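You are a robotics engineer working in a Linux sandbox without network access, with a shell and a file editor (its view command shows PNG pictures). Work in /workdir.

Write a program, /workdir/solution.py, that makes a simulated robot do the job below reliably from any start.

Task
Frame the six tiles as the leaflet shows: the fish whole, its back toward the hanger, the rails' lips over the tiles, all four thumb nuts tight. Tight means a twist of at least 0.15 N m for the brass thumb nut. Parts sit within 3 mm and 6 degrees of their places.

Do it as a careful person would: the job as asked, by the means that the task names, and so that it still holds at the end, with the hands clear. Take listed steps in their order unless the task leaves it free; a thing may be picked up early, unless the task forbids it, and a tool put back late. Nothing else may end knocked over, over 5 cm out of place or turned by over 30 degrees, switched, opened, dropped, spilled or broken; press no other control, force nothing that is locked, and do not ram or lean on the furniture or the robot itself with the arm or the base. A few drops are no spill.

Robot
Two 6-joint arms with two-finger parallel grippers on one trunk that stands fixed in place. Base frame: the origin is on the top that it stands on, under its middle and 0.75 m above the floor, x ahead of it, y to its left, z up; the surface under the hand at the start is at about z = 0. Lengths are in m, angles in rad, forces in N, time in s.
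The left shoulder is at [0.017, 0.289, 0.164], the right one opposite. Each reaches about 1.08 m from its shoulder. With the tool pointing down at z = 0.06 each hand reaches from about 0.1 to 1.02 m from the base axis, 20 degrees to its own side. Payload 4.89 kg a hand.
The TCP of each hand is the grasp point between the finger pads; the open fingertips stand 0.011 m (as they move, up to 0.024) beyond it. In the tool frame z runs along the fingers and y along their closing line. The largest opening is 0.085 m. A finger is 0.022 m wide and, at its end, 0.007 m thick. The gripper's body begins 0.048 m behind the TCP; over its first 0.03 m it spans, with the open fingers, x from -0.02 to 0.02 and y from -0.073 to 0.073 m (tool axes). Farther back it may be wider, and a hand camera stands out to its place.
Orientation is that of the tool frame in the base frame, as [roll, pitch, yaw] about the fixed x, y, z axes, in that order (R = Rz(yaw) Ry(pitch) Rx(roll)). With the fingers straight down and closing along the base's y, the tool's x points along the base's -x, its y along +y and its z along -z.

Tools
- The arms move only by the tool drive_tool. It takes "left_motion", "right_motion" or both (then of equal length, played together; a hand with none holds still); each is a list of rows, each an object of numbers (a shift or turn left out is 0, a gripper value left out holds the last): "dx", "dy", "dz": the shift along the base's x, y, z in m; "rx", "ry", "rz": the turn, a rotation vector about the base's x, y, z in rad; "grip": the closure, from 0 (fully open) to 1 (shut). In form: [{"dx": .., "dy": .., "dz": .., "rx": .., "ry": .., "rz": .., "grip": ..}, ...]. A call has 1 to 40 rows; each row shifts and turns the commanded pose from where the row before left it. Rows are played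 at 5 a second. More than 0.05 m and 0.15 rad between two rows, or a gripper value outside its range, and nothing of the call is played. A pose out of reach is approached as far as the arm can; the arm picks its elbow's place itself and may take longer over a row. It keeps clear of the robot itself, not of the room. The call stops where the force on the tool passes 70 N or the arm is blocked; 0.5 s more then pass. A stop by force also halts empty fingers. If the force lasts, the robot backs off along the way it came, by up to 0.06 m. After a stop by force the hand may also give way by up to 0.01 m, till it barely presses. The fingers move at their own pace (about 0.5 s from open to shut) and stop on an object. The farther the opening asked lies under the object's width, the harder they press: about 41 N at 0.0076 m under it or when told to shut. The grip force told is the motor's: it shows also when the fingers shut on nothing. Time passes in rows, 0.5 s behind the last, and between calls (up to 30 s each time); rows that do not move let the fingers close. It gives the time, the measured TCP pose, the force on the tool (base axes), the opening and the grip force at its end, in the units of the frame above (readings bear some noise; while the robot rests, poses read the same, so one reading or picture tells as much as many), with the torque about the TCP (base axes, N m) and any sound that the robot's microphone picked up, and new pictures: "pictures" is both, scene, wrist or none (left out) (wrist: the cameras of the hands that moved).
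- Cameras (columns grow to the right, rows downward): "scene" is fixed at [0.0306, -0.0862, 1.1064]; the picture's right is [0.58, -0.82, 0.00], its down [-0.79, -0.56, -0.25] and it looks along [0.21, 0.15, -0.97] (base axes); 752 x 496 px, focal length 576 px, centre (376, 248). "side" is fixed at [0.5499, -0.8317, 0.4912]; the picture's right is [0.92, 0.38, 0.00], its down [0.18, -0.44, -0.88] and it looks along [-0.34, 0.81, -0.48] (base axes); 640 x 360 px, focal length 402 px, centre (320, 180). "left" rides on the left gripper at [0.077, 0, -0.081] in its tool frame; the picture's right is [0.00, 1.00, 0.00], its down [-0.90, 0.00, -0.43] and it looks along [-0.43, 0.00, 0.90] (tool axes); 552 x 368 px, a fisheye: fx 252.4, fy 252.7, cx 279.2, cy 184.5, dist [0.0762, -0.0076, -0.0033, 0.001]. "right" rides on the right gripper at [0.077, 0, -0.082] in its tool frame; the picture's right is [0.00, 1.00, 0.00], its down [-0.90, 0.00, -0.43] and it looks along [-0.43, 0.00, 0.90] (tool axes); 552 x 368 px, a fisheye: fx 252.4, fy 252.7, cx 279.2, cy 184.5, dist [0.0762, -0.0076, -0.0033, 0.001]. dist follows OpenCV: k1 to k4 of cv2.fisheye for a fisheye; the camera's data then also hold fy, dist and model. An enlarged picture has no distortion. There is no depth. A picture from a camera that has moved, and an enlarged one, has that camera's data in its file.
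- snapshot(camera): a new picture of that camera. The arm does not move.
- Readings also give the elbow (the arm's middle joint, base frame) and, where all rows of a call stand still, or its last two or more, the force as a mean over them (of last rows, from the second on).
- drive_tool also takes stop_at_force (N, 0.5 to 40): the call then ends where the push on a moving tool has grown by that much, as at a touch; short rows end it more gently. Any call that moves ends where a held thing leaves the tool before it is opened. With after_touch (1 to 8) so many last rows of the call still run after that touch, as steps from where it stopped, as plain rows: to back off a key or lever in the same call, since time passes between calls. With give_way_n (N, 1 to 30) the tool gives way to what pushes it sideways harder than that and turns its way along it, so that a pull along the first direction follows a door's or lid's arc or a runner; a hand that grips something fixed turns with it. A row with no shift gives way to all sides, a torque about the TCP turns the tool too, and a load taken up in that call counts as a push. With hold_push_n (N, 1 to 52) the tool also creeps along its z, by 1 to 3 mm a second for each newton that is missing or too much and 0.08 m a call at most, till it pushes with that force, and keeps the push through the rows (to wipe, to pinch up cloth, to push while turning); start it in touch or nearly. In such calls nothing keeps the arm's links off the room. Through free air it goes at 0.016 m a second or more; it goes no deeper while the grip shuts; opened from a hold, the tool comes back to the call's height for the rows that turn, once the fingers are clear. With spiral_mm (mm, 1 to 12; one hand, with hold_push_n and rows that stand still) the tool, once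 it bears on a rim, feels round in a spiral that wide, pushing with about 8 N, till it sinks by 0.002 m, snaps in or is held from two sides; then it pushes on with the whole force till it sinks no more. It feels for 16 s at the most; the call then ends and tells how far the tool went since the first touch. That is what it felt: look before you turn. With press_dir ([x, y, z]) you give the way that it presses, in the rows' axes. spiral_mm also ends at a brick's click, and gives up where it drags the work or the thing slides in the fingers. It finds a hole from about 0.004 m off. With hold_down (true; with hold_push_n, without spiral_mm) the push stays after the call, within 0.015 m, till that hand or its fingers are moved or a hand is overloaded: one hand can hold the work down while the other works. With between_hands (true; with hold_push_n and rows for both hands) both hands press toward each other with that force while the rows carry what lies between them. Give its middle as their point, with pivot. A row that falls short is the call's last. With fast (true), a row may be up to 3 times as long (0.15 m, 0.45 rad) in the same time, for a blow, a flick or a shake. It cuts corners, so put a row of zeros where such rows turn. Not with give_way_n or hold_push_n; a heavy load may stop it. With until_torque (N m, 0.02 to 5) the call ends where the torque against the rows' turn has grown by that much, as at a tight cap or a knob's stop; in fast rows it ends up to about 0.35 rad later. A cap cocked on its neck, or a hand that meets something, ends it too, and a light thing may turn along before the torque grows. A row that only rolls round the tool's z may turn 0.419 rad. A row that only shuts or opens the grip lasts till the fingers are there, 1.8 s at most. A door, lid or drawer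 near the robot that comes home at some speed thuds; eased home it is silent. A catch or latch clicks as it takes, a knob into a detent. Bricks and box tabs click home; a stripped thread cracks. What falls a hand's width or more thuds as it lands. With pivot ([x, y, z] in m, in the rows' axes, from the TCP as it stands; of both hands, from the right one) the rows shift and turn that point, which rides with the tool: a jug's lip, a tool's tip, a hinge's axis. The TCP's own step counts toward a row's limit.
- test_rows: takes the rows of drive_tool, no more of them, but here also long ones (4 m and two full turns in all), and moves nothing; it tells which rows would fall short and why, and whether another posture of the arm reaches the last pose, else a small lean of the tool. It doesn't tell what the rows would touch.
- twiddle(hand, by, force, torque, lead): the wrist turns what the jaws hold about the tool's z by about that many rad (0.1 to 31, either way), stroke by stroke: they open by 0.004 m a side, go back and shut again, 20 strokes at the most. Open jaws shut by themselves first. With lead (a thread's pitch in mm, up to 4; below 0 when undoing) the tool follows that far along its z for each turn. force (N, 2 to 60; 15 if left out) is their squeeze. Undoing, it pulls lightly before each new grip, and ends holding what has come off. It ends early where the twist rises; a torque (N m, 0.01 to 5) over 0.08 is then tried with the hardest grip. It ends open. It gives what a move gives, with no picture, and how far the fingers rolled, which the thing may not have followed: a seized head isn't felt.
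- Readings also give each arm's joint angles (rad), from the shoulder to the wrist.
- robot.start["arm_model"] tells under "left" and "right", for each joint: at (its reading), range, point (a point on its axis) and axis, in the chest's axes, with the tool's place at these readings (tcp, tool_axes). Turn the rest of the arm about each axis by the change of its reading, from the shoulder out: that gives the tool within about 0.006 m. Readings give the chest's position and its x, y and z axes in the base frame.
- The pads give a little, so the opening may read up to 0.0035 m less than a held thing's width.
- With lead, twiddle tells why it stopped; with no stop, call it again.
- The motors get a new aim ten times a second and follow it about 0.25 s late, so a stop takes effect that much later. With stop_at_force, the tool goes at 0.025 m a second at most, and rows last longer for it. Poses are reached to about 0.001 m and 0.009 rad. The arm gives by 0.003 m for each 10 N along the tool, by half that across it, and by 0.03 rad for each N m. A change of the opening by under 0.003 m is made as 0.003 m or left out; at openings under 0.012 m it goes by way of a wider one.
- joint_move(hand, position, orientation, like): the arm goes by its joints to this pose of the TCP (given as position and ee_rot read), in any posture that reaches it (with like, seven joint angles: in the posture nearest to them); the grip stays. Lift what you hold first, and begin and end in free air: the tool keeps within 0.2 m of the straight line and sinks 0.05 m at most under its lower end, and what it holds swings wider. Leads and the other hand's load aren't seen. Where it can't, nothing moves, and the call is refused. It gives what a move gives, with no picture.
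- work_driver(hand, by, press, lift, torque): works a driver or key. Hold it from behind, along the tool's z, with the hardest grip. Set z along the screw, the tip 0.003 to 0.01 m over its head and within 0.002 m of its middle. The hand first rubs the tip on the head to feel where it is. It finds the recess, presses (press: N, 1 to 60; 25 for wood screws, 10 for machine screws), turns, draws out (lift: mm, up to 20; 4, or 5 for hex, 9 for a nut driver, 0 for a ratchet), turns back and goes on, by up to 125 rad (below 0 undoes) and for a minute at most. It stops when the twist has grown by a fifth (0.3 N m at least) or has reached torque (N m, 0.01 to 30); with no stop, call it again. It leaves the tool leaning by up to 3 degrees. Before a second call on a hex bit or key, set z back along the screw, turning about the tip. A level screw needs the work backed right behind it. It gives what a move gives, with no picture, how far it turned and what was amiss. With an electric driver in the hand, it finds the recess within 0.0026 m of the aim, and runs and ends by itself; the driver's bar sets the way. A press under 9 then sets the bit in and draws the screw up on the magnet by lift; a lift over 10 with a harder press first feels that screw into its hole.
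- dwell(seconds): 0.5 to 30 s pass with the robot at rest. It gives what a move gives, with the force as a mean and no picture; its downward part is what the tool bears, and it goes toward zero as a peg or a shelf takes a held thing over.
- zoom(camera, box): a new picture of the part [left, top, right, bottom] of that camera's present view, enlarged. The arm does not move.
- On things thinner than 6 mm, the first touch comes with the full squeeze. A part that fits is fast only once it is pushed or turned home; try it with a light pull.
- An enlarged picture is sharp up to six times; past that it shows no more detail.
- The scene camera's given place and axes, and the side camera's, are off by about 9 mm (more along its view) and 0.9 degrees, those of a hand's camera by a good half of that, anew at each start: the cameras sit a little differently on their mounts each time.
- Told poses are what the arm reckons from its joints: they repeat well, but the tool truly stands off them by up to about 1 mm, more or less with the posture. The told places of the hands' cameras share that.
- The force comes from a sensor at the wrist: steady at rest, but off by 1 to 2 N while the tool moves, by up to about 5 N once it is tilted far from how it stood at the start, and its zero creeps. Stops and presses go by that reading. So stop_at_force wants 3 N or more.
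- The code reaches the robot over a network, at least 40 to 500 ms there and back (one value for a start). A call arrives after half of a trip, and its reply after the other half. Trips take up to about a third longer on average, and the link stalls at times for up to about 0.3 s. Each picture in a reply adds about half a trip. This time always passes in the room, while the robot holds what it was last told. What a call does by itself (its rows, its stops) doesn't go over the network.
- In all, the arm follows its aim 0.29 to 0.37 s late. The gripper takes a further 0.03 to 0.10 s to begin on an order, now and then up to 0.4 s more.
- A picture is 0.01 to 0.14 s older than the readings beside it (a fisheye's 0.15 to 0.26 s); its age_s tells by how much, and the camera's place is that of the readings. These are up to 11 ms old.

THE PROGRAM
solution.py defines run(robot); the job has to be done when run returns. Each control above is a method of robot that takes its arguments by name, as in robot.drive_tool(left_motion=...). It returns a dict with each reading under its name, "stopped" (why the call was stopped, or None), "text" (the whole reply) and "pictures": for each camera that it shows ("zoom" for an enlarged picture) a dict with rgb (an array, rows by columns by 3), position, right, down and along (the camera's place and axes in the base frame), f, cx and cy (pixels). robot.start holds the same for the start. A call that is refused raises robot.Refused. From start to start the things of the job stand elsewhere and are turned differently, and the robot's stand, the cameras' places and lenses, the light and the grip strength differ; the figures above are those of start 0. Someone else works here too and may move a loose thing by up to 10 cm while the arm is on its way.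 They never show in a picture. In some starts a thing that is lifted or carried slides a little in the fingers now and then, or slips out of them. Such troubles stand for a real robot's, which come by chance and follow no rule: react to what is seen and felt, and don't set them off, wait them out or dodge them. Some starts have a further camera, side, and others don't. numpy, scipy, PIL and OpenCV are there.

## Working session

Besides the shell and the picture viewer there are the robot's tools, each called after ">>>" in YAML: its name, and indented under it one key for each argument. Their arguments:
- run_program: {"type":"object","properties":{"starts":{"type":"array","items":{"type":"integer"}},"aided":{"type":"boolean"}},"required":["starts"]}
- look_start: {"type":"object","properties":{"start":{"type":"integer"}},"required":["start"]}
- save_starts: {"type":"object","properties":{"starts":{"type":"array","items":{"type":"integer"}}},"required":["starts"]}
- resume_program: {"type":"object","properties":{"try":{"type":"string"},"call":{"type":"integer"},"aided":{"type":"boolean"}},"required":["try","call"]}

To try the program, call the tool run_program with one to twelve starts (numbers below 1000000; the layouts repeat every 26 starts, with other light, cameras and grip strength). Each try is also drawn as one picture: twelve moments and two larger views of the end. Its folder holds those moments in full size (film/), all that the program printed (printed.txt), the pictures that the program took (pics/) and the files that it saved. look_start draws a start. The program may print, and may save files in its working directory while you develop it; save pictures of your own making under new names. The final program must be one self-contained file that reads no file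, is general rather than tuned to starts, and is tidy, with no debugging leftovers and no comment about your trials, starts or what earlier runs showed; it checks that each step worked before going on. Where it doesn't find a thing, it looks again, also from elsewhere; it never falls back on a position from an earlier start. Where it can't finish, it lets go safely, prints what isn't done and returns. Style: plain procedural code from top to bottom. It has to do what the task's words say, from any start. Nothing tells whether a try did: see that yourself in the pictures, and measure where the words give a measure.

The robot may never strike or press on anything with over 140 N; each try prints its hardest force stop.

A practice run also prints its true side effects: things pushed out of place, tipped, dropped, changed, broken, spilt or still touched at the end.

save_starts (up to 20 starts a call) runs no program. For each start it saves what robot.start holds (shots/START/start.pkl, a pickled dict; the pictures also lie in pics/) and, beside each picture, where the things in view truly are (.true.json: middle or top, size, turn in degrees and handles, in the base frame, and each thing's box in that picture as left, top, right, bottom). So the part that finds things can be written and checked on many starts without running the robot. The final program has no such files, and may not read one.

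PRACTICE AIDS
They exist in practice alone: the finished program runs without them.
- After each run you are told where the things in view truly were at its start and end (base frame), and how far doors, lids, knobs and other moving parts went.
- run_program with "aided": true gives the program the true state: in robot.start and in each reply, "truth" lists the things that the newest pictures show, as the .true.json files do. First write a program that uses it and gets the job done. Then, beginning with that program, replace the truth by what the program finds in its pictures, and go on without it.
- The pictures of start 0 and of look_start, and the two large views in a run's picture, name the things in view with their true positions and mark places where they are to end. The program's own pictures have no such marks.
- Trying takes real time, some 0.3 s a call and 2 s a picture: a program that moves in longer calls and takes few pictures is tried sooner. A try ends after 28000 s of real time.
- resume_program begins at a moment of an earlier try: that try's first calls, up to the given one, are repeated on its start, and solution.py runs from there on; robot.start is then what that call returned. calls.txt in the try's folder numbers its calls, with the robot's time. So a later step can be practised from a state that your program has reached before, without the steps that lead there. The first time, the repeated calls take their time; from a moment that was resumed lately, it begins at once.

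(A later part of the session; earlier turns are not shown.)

```bash
cd /workdir; cat src/35_find.py src/37_stray.py src/40_motion.py
```

```text
# ---------------------------------------------------------------- finding things in a picture

def lattice(low, high, step):
    """The middles of the cells that cover a rectangle, as rows along x."""
    xs, ys = (np.arange(a + step / 2, b, step) for a, b in zip(low, high))
    return np.stack(np.meshgrid(xs, ys), axis=-1)


def colours_at(view, pose, flat, z):
    """The log colours at these points of a pose's plane, and which of the points the view shows."""
    points = moved(pose, np.concatenate([flat, np.full((*flat.shape[:-1], 1), z)], axis=-1))
    shown = seen(view, points.reshape(-1, 3)).reshape(flat.shape[:-1])
    return sample(view["log"], project(view, points)), shown


def from_above(view, area, z):
    """What the view shows of an area, redrawn from straight above: the cells' places, their colours, which are shown."""
    coarse = lattice(*area, 0.01)
    eye = view["pose"][:3, 3]
    steep = np.linalg.norm(coarse - eye[:2], axis=-1) < eye[2] * np.tan(STEEPEST_SLANT)
    coarse = coarse[colours_at(view, np.eye(4), coarse, z)[1] & steep]
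    if len(coarse) < 4:
        return None
    flat = lattice(coarse.min(axis=0) - 0.01, coarse.max(axis=0) + 0.01, GRAIN)
    points = np.dstack([flat, np.full(flat.shape[:2], z)])
    quarters = [(x * GRAIN / 4, y * GRAIN / 4, 0) for x, y in product((-1, 1), repeat=2)]
    colours = np.mean([sample(view["log"], project(view, points + quarter)) for quarter in quarters], axis=0)
    return flat, colours, colours_at(view, np.eye(4), flat, z)[1]


def best_matches(flat, field, stencils, count, spacing):
    """The scores and poses at which the stencils, one for each turn, match the field best; none closer than spacing."""
    size = max(len(stencil) for stencil in stencils.values()) // 2
    room = [fft.next_fast_len(max(n + size, 2 * size + 1)) for n in field.shape]
    spectrum = fft.fft2(field.astype(np.complex64), room)
    scores = [np.roll(fft.ifft2(spectrum * fft.fft2(stencil.astype(np.complex64), room).conj()).real, size, axis=(0, 1))
              [:len(flat), :flat.shape[1]] for stencil in stencils.values()]
    best, turns = np.max(scores, axis=0), np.array(list(stencils))[np.argmax(scores, axis=0)]
    matches = []
    for _ in range(count):
        peak = np.unravel_index(best.argmax(), best.shape)
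        matches.append((float(best[peak]), pose_at(*flat[peak], 0, turns[peak])))
        best[np.linalg.norm(flat - flat[peak], axis=-1) < spacing] = -1
    return matches


def edge_field(colours, shown):
    """Each cell's edge direction as a complex number of twice its angle, near 1 in size where the edge is clear."""
    smooth = cv2.GaussianBlur(colours, (0, 0), 0.7)
    field = ((np.gradient(smooth, axis=1) + 1j * np.gradient(smooth, axis=0)) ** 2).sum(axis=2)
    return field * cv2.erode(shown.astype(np.uint8), np.ones((3, 3))) / (np.abs(field) + 0.03 ** 2)


@cache
def outline_stencils(kind):
    """The edge field that a kind's outline makes, for each of its turns."""
    low, high = SHAPES[kind]["outline"][:, :2] @ [1, 1j]
    half = (high - low) / 2
    if kind == "nut":
        normals = np.exp(2j * np.pi * np.arange(48) / 48)
        points, turns = half.real * normals, [0.0]
    else:
        corners = [half, -half.conjugate(), -half, half.conjugate()]
        sides = [np.linspace(corners[i - 1], corners[i], int(abs(corners[i] - corners[i - 1]) / MM)) for i in range(4)]
        points = np.concatenate(sides)
        normals = np.concatenate([np.full(len(side), 1j ** i) for i, side in enumerate(sides)])
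        turns = np.arange(0, np.pi / (2 if kind == "tile" else 1), 1.5 * GRAIN / abs(half))
    size = int(abs(half) / GRAIN) + 1
    stencils = {turn: np.zeros((2 * size + 1, 2 * size + 1), complex) for turn in turns}
    for turn, stencil in stencils.items():
        cells = np.rint(points * np.exp(1j * turn) / GRAIN) + size * (1 + 1j)
        np.add.at(stencil, (cells.imag.astype(int), cells.real.astype(int)), (normals * np.exp(1j * turn)) ** 2 / len(points))
    return stencils


def pattern_of(face):
    """A face without its grain and without the slow shading that glare leaves on it."""
    return cv2.GaussianBlur(face, (0, 0), 1.5) - cv2.GaussianBlur(face, (0, 0), 5)


@cache
def tile_faces():
    """Each tile's face at one cell a millimetre, cut from the leaflet's picture."""
    def dots(points):
        return np.rint((np.array(points) + [72, 48]) * 8).astype(np.int32)

    picture = np.zeros((96 * 8, 144 * 8, 3), np.uint8)
    corners = {colour: (column * 48 + 48, row * 24 + 24) for colour, (column, row) in TILE_PLACES.items()}
    for colour, (x, y) in corners.items():
        picture[8 * y:8 * (y + 48), 8 * x:8 * (x + 48)] = PAINTS[colour]
    for outline in FISH_FINS + [FISH_BACK + [(x, -y) for x, y in FISH_BACK[::-1]]]:
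        cv2.fillPoly(picture, [dots(outline)], PAINTS["white"])
        cv2.polylines(picture, [dots(outline)], True, PAINTS["line"], 7)
    cv2.polylines(picture, [dots(line) for line in FISH_LINES + WEEDS], False, PAINTS["line"], 6)
    for middle, radius, paint in [(spot, 24, "spot") for spot in FISH_SPOTS] + [(FISH_EYE, 31, "line")]:
        cv2.circle(picture, dots(middle).tolist(), radius, PAINTS[paint], -1)
    for middle, radius in BUBBLES:
        cv2.circle(picture, dots(middle).tolist(), int(8 * radius), PAINTS["white"], 7)
    picture = np.log(cv2.resize(picture, (144, 96), interpolation=cv2.INTER_AREA).astype(np.float32) + 25)
    return {colour: pattern_of(picture[y + 2:y + 46, x + 2:x + 46]) for colour, (x, y) in corners.items()}


def correlation(a, b):
    a, b = a - a.mean(axis=0), b - b.mean(axis=0)
    return float((a * b).sum() / np.sqrt((a * a).sum() * (b * b).sum() + 1e-9))


def fit_flat(view, kind, pose, reach=3 * MM):
    """Refines the pose of a thing that lies flat."""
    turn = 0.0 if kind == "nut" else reach / np.abs(SHAPES[kind]["outline"]).max()
    return fit_pose([view], SHAPES[kind], pose, [reach, reach, 0.7 * MM, 0.004, 0.004, max(turn, 1e-4)], reach, turn)


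def stands_out(view, kind, pose, weights, strip):
    """How well a mix of the colours follows a part's silhouette in a strip of its plane."""
    eye, z = view["pose"][:3, 3], SHAPES[kind]["outline"][1, 2] - 2 * MM
    flat = lattice(*np.sort(strip, axis=0), MM)
    colours, shown = colours_at(view, pose, flat, z)
    points = moved(pose, np.c_[flat[shown], np.full(shown.sum(), z)])
    covered = hidden(points + 0.2 * (points - eye), eye, [(pose, SHAPES[kind])])
    return correlation(colours[shown] @ weights, 1.0 * covered) if shown.mean() > 0.3 else 0.0


def read_tile(view, pose):
    face, shown = colours_at(view, pose, lattice([-22 * MM] * 2, [22 * MM] * 2, MM), 10 * MM)
    if shown.mean() < 0.6:
        return 0.0, None, pose
    face = pattern_of(face)
    match, colour, turn = max((correlation(face[shown], np.rot90(known, -turn)[shown]), colour, turn)
                              for colour, known in tile_faces().items() for turn in range(4))
    return match, colour, pose @ pose_at(yaw=turn * np.pi / 2)


def match_face(view, colour, poses):
    """The pose, up to 12 mm from one of these, at which the view shows this tile's piece of the picture; or None."""
    best, match = None, 0.48
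    for pose in poses:
        faces, shown = colours_at(view, pose, lattice([-34 * MM] * 2, [34 * MM] * 2, MM), 10 * MM)
        for x, y in product(range(-12, 13), repeat=2):
            cut = np.s_[y + 12:y + 56, x + 12:x + 56]
            if shown[cut].mean() > 0.5:
                likeness = correlation(pattern_of(faces[cut])[shown[cut]], tile_faces()[colour][shown[cut]])
                if likeness > match:
                    best, match = pose @ pose_at(x * MM, y * MM), likeness
    return best


def read_rail(view, kind, pose):
    ways = [pose @ pose_at(yaw=turn) @ pose_at(0, -GRIPS[kind][0]) for turn in (0, np.pi)]
    pose, share = max((fit_flat(view, kind, way, 7 * MM) for way in ways), key=lambda fit: fit[1])
    end = SHAPES[kind]["outline"][1, 0]
    ends = [[(side * (end - 0.028), -0.019), (side * (end + 0.012), 0.023)] for side in (-1, 1)]
    return share * min(stands_out(view, kind, pose, [-1, -1, -1], strip) for strip in ends), None, pose


def read_nut(view, pose):
    circle = np.exp(2j * np.pi * np.arange(16) / 16) * [[1.2 * MM], [7 * MM]]
    hole, face = colours_at(view, pose, np.stack([circle.real, circle.imag], axis=-1), 14 * MM)[0].mean(axis=(1, 2))
    return stands_out(view, "nut", pose, [0, 1, -1], [[-0.022] * 2, [0.022] * 2]) * (face - hole > 0.1), None, pose


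def read_part(view, kind, pose):
    """Judges what lies at a matched outline: how like that kind it is, its colour, and its pose the right way round."""
    if "rail" in kind:
        return read_rail(view, kind, pose)
    pose = fit_flat(view, kind, pose)[0]
    return read_tile(view, pose) if kind == "tile" else read_nut(view, pose)


def has_hanger(view, pose):
    """Whether there is brass where the hanger of a board at this pose would be, and none to either side of it."""
    patches = [colours_at(view, pose, lattice((x - 0.007, 0.078), (x + 0.007, 0.09), MM), 0.01) for x in (0, -0.035, 0.035)]
    brass = [np.median(colours @ [0, 1, -1]) for colours, _ in patches]
    return patches[0][1].mean() > 0.5 and brass[0] - np.median(brass[1:]) > 0.15 and brass[0] > max(brass[1:]) + 0.05


def same_way_round(pose):
    """A board's pose, turned by half a turn if that brings it nearer to the one last known."""
    return pose @ pose_at(yaw=np.pi * (abs(yaw_of(inv(cell["board"]) @ pose)) > np.pi / 2))


def find_board(view, area, certainty):
    """The board's pose, by its outline and its brass hanger, or None."""
    plan = from_above(view, area, BOARD_TOP)
    if plan is None:
        return None
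    score, pose = best_matches(plan[0], edge_field(*plan[1:]), outline_stencils("board"), 1, 0)[0]
    if score < certainty:
        return None
    hung = [way for way in (pose, pose @ pose_at(yaw=np.pi)) if has_hanger(view, way)]
    if len(hung) == 1:
        return hung[0]
    return None if cell["board"] is None else same_way_round(pose)


def find_leaflet(view):
    """The pose of the leaflet's foot, where a pale sheet rises from the wood, or None."""
    plan = from_above(view, BENCH + [(0.3, 0), (0.05, 0)], 0.0)
    if plan is None:
        return None
    flat, colours, shown = plan
    paleness = np.clip(colours @ [-1, 0, 1] - np.median((colours @ [-1, 0, 1])[shown]), 0, 0.25) * shown / 0.25
    cells, stencils = lattice([-0.261] * 2, [0.261] * 2, GRAIN), {}
    for turn in np.radians(np.arange(-114, -65, 2)):
        x, y = np.moveaxis(cells @ pose_at(yaw=turn)[:2, :2], -1, 0)
        sheet = (abs(x) < LEAFLET[0] / 2) & (y > 0) & (y < 0.03)
        around = (abs(x) < LEAFLET[0] / 2 + 0.04) & (abs(y) < 0.03) & ~sheet
        stencils[turn] = sheet / sheet.sum() - around / around.sum()
    score, pose = best_matches(flat, paleness, stencils, 1, 0)[0]
    return pose if score > 0.3 else None

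# ---------------------------------------------------------------- finding a part that lies anyhow
# Many poses are tried at once, given as arrays of rotation matrices and of the part's middles.

@cache
def sparse_edges(kind):
    """Points on a part's edges, from its middle; the edges' directions; and which of them show in each of the OUTLOOKS."""
    shape = SHAPES[kind]
    points, directions, _ = points_along([(a, b, 14 * MM, False) for a, b in shape["lines"]], shape["rings"], 4)
    if kind == "nut":
        knurl = points_along([], [(0, 0, 9.5 * MM, 12 * MM, 12)])[0]
        points, directions = np.vstack([points, knurl]), np.vstack([directions, np.tile([0, 0, 1], (12, 1))])
    middle = shape["outline"].mean(axis=0)
    shown = [~hidden(points, middle + 0.2 * outlook, [(np.eye(4), shape)]) for outlook in OUTLOOKS]
    return np.float32(points - middle), np.float32(directions), np.array(shown)


def evidence(view, kind, place, reach, grain):
    """A view redrawn on the bench round a place: its edge field, weakened at known things' edges, and the kind's tint."""
    flat, known = lattice(*area_round(place, reach), grain), [(cell["board"], assembly())] + solids(cell["parts"])
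    blur = 0.3 * grain * view["f"][0] / np.linalg.norm(view["pose"][:3, 3] - place[:3, 3])
    colours, shown = colours_at(dict(view, log=cv2.GaussianBlur(view["log"], (0, 0), blur)), np.eye(4), flat, 0.0)
    eye, explained = view["pose"][:3, 3], np.zeros(shown.shape, np.uint8)
    for pose, shape in known:
        rays = moved(pose, edge_samples(dict(view, blockers=known), shape, pose)[0]) - eye
        for x, y in np.rint((eye[:2] - rays[:, :2] * eye[2] / rays[:, 2:] - flat[0, 0]) / grain).astype(int):
            cv2.circle(explained, (x, y), 1, 1, -1)
    field = edge_field(colours, shown) * (1 - 0.5 * explained)
    tint = np.where(shown, np.clip((colours - np.median(colours[shown], axis=0)) @ TINTS[kind], 0, 1), 0.5)
    return np.float32(eye), np.float32((eye[:2] - flat[0, 0]) / grain), grain, np.float32(np.dstack([field.real, field.imag, tint]))


def agreement(clues, kind, turns, middles):
    """How well the evidence of several views agrees with a part at each pose; edges of one direction alone count little."""
    points, directions, shown = sparse_edges(kind)
    turns, middles = np.float32(turns), np.float32(middles)
    x, y, z = (turns @ points.T + middles[..., None]).transpose(1, 0, 2)
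    dx, dy, dz = (turns @ directions.T).transpose(1, 0, 2)
    met = full = tint = 0.0
    for eye, foot, grain, field in clues:
        weight = shown[(np.einsum("nij,ni->nj", turns, eye - middles) @ OUTLOOKS.T).argmax(axis=1)]
        slant_x, slant_y = (x - eye[0]) / (z - eye[2]), (y - eye[1]) / (z - eye[2])
        cells = np.dstack([foot[0] - slant_x * (eye[2] / grain), foot[1] - slant_y * (eye[2] / grain)])
        found = sample(field, cells)
        way = weight * (dx - slant_x * dz + 1j * (dy - slant_y * dz)) ** 2
        size = np.abs(way) + 1e-6
        match = -(found[..., 0] * way.real + found[..., 1] * way.imag)
        met += match.sum(axis=1) - 0.7 * np.abs((match / size * way).sum(axis=1))
        full += size.sum(axis=1) - 0.7 * np.abs(way.sum(axis=1))
        tint += sample(field[..., 2], 0.6 * cells[:, ::4] + 0.4 * cells.mean(axis=1, keepdims=True)).mean(axis=1)
    return met / full + 0.4 * tint / len(clues) - 20 * np.maximum(-z.min(axis=1) - 3 * MM, 0)


def fittest(clues, kind, turns, middles, blur):
    """From each row of poses the one that agrees best with the evidence, blurred by that much (m); and their scores."""
    soft = [(eye, foot, grain, cv2.GaussianBlur(field, (0, 0), blur / grain)) for eye, foot, grain, field in clues]
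    scores = agreement(soft, kind, turns.reshape(-1, 3, 3), middles.reshape(-1, 3)).reshape(middles.shape[:2])
    best = np.arange(len(scores)), scores.argmax(axis=1)
    return turns[best], middles[best], scores[best]


def climb(clues, kind, turns, middles, first, last):
    """Improves poses by ever smaller random steps, dropping the worst as it goes. Gives the middles' poses, best first."""
    generator, size = np.random.default_rng(0), np.ptp(SHAPES[kind]["outline"], axis=0)
    for step in np.geomspace(first, last, 14):
        shifts, tilts = generator.normal(0, step, (2, len(turns), 30, 3)) * np.linspace(0, 1, 30)[:, None]
        tilts = Rotation.from_rotvec(tilts.reshape(-1, 3) / np.linalg.norm(size / 2 * (1 - np.eye(3)), axis=1)).as_matrix()
        turns, middles, scores = fittest(clues, kind, turns[:, None] @ tilts.reshape(-1, 30, 3, 3), middles[:, None] + shifts,
                                         0.3 * MM + step / 2)
        kept = np.argsort(-scores)[:int(0.9 * len(scores))]
        turns, middles = turns[kept], middles[kept]
    return [small_move([*middle, *turn]) for middle, turn in zip(middles, Rotation.from_matrix(turns).as_rotvec())]


def distinct(poses, points, spacing):
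    """The poses in turn, but for those that put all of the points within spacing of where an earlier one does."""
    taken = []
    for pose in poses:
        if all(np.linalg.norm(moved(pose, points) - earlier, axis=1).max() > spacing for earlier in taken):
            taken.append(moved(pose, points))
            yield pose


def middle_of(kind):
    return pose_at(*SHAPES[kind]["outline"].mean(axis=0))


def known_already(point, least):
    """Whether a point lies in the board, or less than so far outside a known part."""
    ball = np.r_[point, 0.0]
    return from_things(ball, things()) < -3 * MM or from_things(ball, solids(cell["parts"]) + fitted()) < least


def rough_poses(views, kind, place):
    """Where round a place the middle of a part of this kind may lie, the likeliest first, from many poses drawn by lot."""
    clues = [evidence(view, kind, place, STRAY_REACH + 0.1, GRAIN) for view in views]
    generator, half, seeds = np.random.default_rng(0), np.ptp(SHAPES[kind]["outline"], axis=0) / 2, []
    for spread in (0.1, 0.3, 1.0) * 8:
        tilts = generator.normal(0, spread * np.minimum(0.03 / half[1::-1], 2), (9000, 2))
        turns = Rotation.from_euler("xyz", np.c_[tilts, generator.uniform(0, 2 * np.pi, 9000)]).as_matrix()
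        middles = np.c_[place[:2, 3] + generator.normal(0, STRAY_REACH / 3, (9000, 2)),
                        np.abs(turns[:, 2]) @ half + generator.uniform(-3 * MM, FRAME_TOP, 9000)]
        seeds.append(fittest(clues, kind, turns.reshape(25, -1, 3, 3), middles.reshape(25, -1, 3), 3 * MM)[:2])
    poses = climb(clues, kind, *map(np.concatenate, zip(*seeds)), 5 * MM, MM)
    return distinct((pose for pose in poses if not known_already(pose[:3, 3], -3 * MM)), [(0, 0, 0)], 0.025)


def exact_pose(views, kind, rough):
    """A part's pose near a rough one of its middle, which may be rolled or turned wrongly; and the share of edges met."""
    shape, generator = SHAPES[kind], np.random.default_rng(0)
    radius = np.linalg.norm(shape["outline"][1, :2])
    clues = [evidence(view, kind, rough, radius + 0.06, MM) for view in views]
    turns = rough[:3, :3] @ Rotation.from_euler("ZX", list(product((0, np.pi), np.arange(24) * np.pi / 12)) * 12).as_matrix()
    poses = climb(clues, kind, turns, rough[:3, 3] + generator.normal(0, 4 * MM, (len(turns), 3)), 5 * MM, 0.5 * MM)
    marks = [(0, 0, -0.015), (0, 0, 0.015)] if kind == "nut" else outline_corners(shape, inv(middle_of(kind)))
    spreads = [2 * MM] * 3 + [0.15, 2 * MM / radius, 1e-4 if kind == "nut" else 2 * MM / radius]
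    fits = [fit_pose(views, shape, pose @ inv(middle_of(kind)), spreads) for pose in islice(distinct(poses, marks, 4 * MM), 6)]
    sunk = [-moved(pose @ middle_of(kind), sparse_edges(kind)[0])[:, 2].min() for pose, _ in fits]
    return fits[np.argmax([share - 100 * max(0, depth - 2 * MM) for (_, share), depth in zip(fits, sunk)])]


def way_up(views, pose, colour):
    """A tile's pose turned to where its face is: the side that shows its piece of the picture, else the less seen one.

    Gives None if it shows another tile's.
    """
    sides = [pose, pose @ small_move([0, 0, 10 * MM, np.pi, 0, 0])]
    facing = [[side[:3, 2] @ (view["pose"][:3, 3] - side[:3, 3]) for view in views] for side in sides]
    reads = [read_tile(view, side) for side, fronts in zip(sides, facing) for view, front in zip(views, fronts) if front > 0.03]
    match, shown, turned = max(reads, key=lambda read: read[0], default=(0.0, None, pose))
    if match > 0.55:
        return turned if shown == colour else None
    return sides[np.argmin(np.max(facing, axis=1))]

# ---------------------------------------------------------------- moving
# A hand's frame has z up the fingers, y along the closing line and the camera on its -x side.
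# A spot is (x, y, z, yaw, lean, roll): the TCP, and the hand's turns about its z (as the wrist is wound), y and x.

def call(name, **arguments):
    reply = getattr(cell["robot"], name)(**arguments)
    cell["moving"] = name == "drive_tool"
    if "left_position" in reply:
        cell["reading"] = reply
    return reply


def hand_pose(hand):
    pose = np.eye(4)
    pose[:3, :3] = Rotation.from_euler("xyz", cell["reading"][hand + "_ee_rot"]).as_matrix() @ TOOL_TO_HAND
    pose[:3, 3] = cell["reading"][hand + "_position"]
    return pose


def spot_at(x=0.0, y=0.0, z=0.0, yaw=0.0, lean=0.0, roll=0.0):
    return np.array([x, y, z, yaw, lean, roll], float)


def pose_of(spot):
    return pose_at(*spot[:4]) @ small_move([0, 0, 0, 0, spot[4], 0]) @ small_move([0, 0, 0, spot[5], 0, 0])


def spot_for(pose, near_yaw):
    return spot_at(*pose[:3, 3], near_yaw + wrapped(yaw_of(pose) - near_yaw), -np.arcsin(pose[2, 0]), np.arctan2(*pose[2, 1:3]))


def spot_of(hand):
    joints = cell["reading"][hand + "_joint angles"]
    return spot_for(hand_pose(hand), INWARD[hand] * (joints[0] - joints[6]))


def at_height(spot, z):
    """The spot drawn back or pushed on to this height: along the fingers, or more steeply if they lie very flat."""
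    along = pose_of(spot)[:3, 2]
    return spot + spot_at(*along[:2] / max(along[2], 0.7), 1) * (z - spot[2])


def drawn_back(spot, distance):
    return spot + spot_at(*pose_of(spot)[:3, 2]) * distance


def gap_of(hand):
    return cell["reading"][hand + "_finger_gap"]


def closure(gap):
    return float(np.clip(1 - gap / FULL_GAP, 0, 1))


def on_grid(step):
    """The arm's aim moves in whole steps, so a move made of whole steps ends nearest to where it should."""
    return np.round(np.asarray(step) / AIM_STEP) * AIM_STEP


def turn_between(start, end):
    return Rotation.from_matrix(end[:3, :3] @ start[:3, :3].T).as_rotvec()


def row_of(shift, turn):
    return dict(zip(("dx", "dy", "dz", "rx", "ry", "rz"), map(float, [*shift, *turn])))


def rows_along(start, spots, pace=0.045, turn_pace=0.14):
    rows, here = [], np.array(start, float)
    for spot in spots:
        step = on_grid(spot - here)
        count = int(np.ceil(max(np.linalg.norm(step[:3]) / pace, np.hypot(abs(step[3]) + abs(step[5]), step[4]) / turn_pace)))
        for _ in range(count):
            rows.append(row_of(step[:3] / count, turn_between(pose_of(here), pose_of(here + step / count))))
            here += step / count
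    return rows


def play(hand, rows, **options):
    """Plays any number of rows. Gives the reason if they were stopped."""
    for first in range(0, len(rows), 40):
        reply = call("drive_tool", **{hand + "_motion": rows[first:first + 40]}, **options)
        if reply["stopped"]:
            return reply["stopped"]
    return None


def move(hand, *spots, gap=None, pace=0.045, **options):
    rows = rows_along(spot_of(hand), spots, pace) or [{}]
    if gap is not None:
        rows[0]["grip"] = closure(gap)
    return play(hand, rows, **options)


def set_gap(hand, gap):
    play(hand, [{"grip": closure(gap)}])


def settle(hand, spot):
    """Brings the hand as near to the spot as its steps allow."""
    for _ in range(3):
        miss = np.r_[spot[:3] - spot_of(hand)[:3], turn_between(hand_pose(hand), pose_of(spot))]
        if (np.abs(miss / AIM_STEP) < [0.6, 0.6, 0.8, 0.8, 0.8, 0.6]).all():
            return
        miss = on_grid(miss)
        count = int(np.ceil(max(np.linalg.norm(miss[:3]) / 0.015, np.linalg.norm(miss[3:]) / 0.1)))
        if play(hand, [row_of(miss[:3] / count, miss[3:] / count)] * count):
            return


# ---------------------------------------------------------------- looking

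def framing(camera, points):
    """The box around these points in the camera's present picture."""
    lens = dict(cell["lens"][camera])
    if camera in HANDS:
        lens["pose"] = hand_pose(camera) @ cell["mount"][camera]
    lens["pose"] = lens["pose"] @ cell["correction"][camera]
    uv = project(lens, points)
    size = np.array(lens["rgb"].shape[1::-1])
    low = np.clip(uv.min(axis=0) - 4, 0, size - 30)
    high = np.clip(uv.max(axis=0) + 4, low + 30, size)
    return [int(n) for n in (*low, *high)]


def view_from(camera, picture, load):
    if camera not in HANDS:
        return make_view(picture, cell["correction"][camera])
    hand = camera_pose(picture) @ inv(cell["mount"][camera])
    blockers = [(hand, gripper_shape(gap_of(camera)))] + ([(hand @ load[1], load[0])] if load else [])
    view = make_view(picture, cell["correction"][camera], blockers)
    view["hand"] = hand
    return view


def look(camera, points=None, load=None):
    """A new view, once the arms are at rest: enlarged on these points, or else the whole picture."""
    if cell["moving"]:
        call("dwell", seconds=0.5)
    if points is None:
        return view_from(camera, call("snapshot", camera=camera)["pictures"][camera], load)
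    return view_from(camera, call("zoom", camera=camera, box=framing(camera, points))["pictures"]["zoom"], load)


def begin(robot):
    cell.clear()
    cell.update(robot=robot, reading=robot.start, lens={}, mount={}, correction={}, hands=[], parts=[], board=None,
                leaflet=None, moving=False, failures=[], steps=leaflet_steps(), mislaid=None, mishap=False,
                attempts=0, searches=0)
    for camera, picture in robot.start["pictures"].items():
        cell["lens"][camera] = make_view(picture, np.eye(4))
        cell["correction"][camera] = np.eye(4)
    for hand in HANDS:
        cell["mount"][hand] = inv(hand_pose(hand)) @ cell["lens"][hand]["pose"]
```

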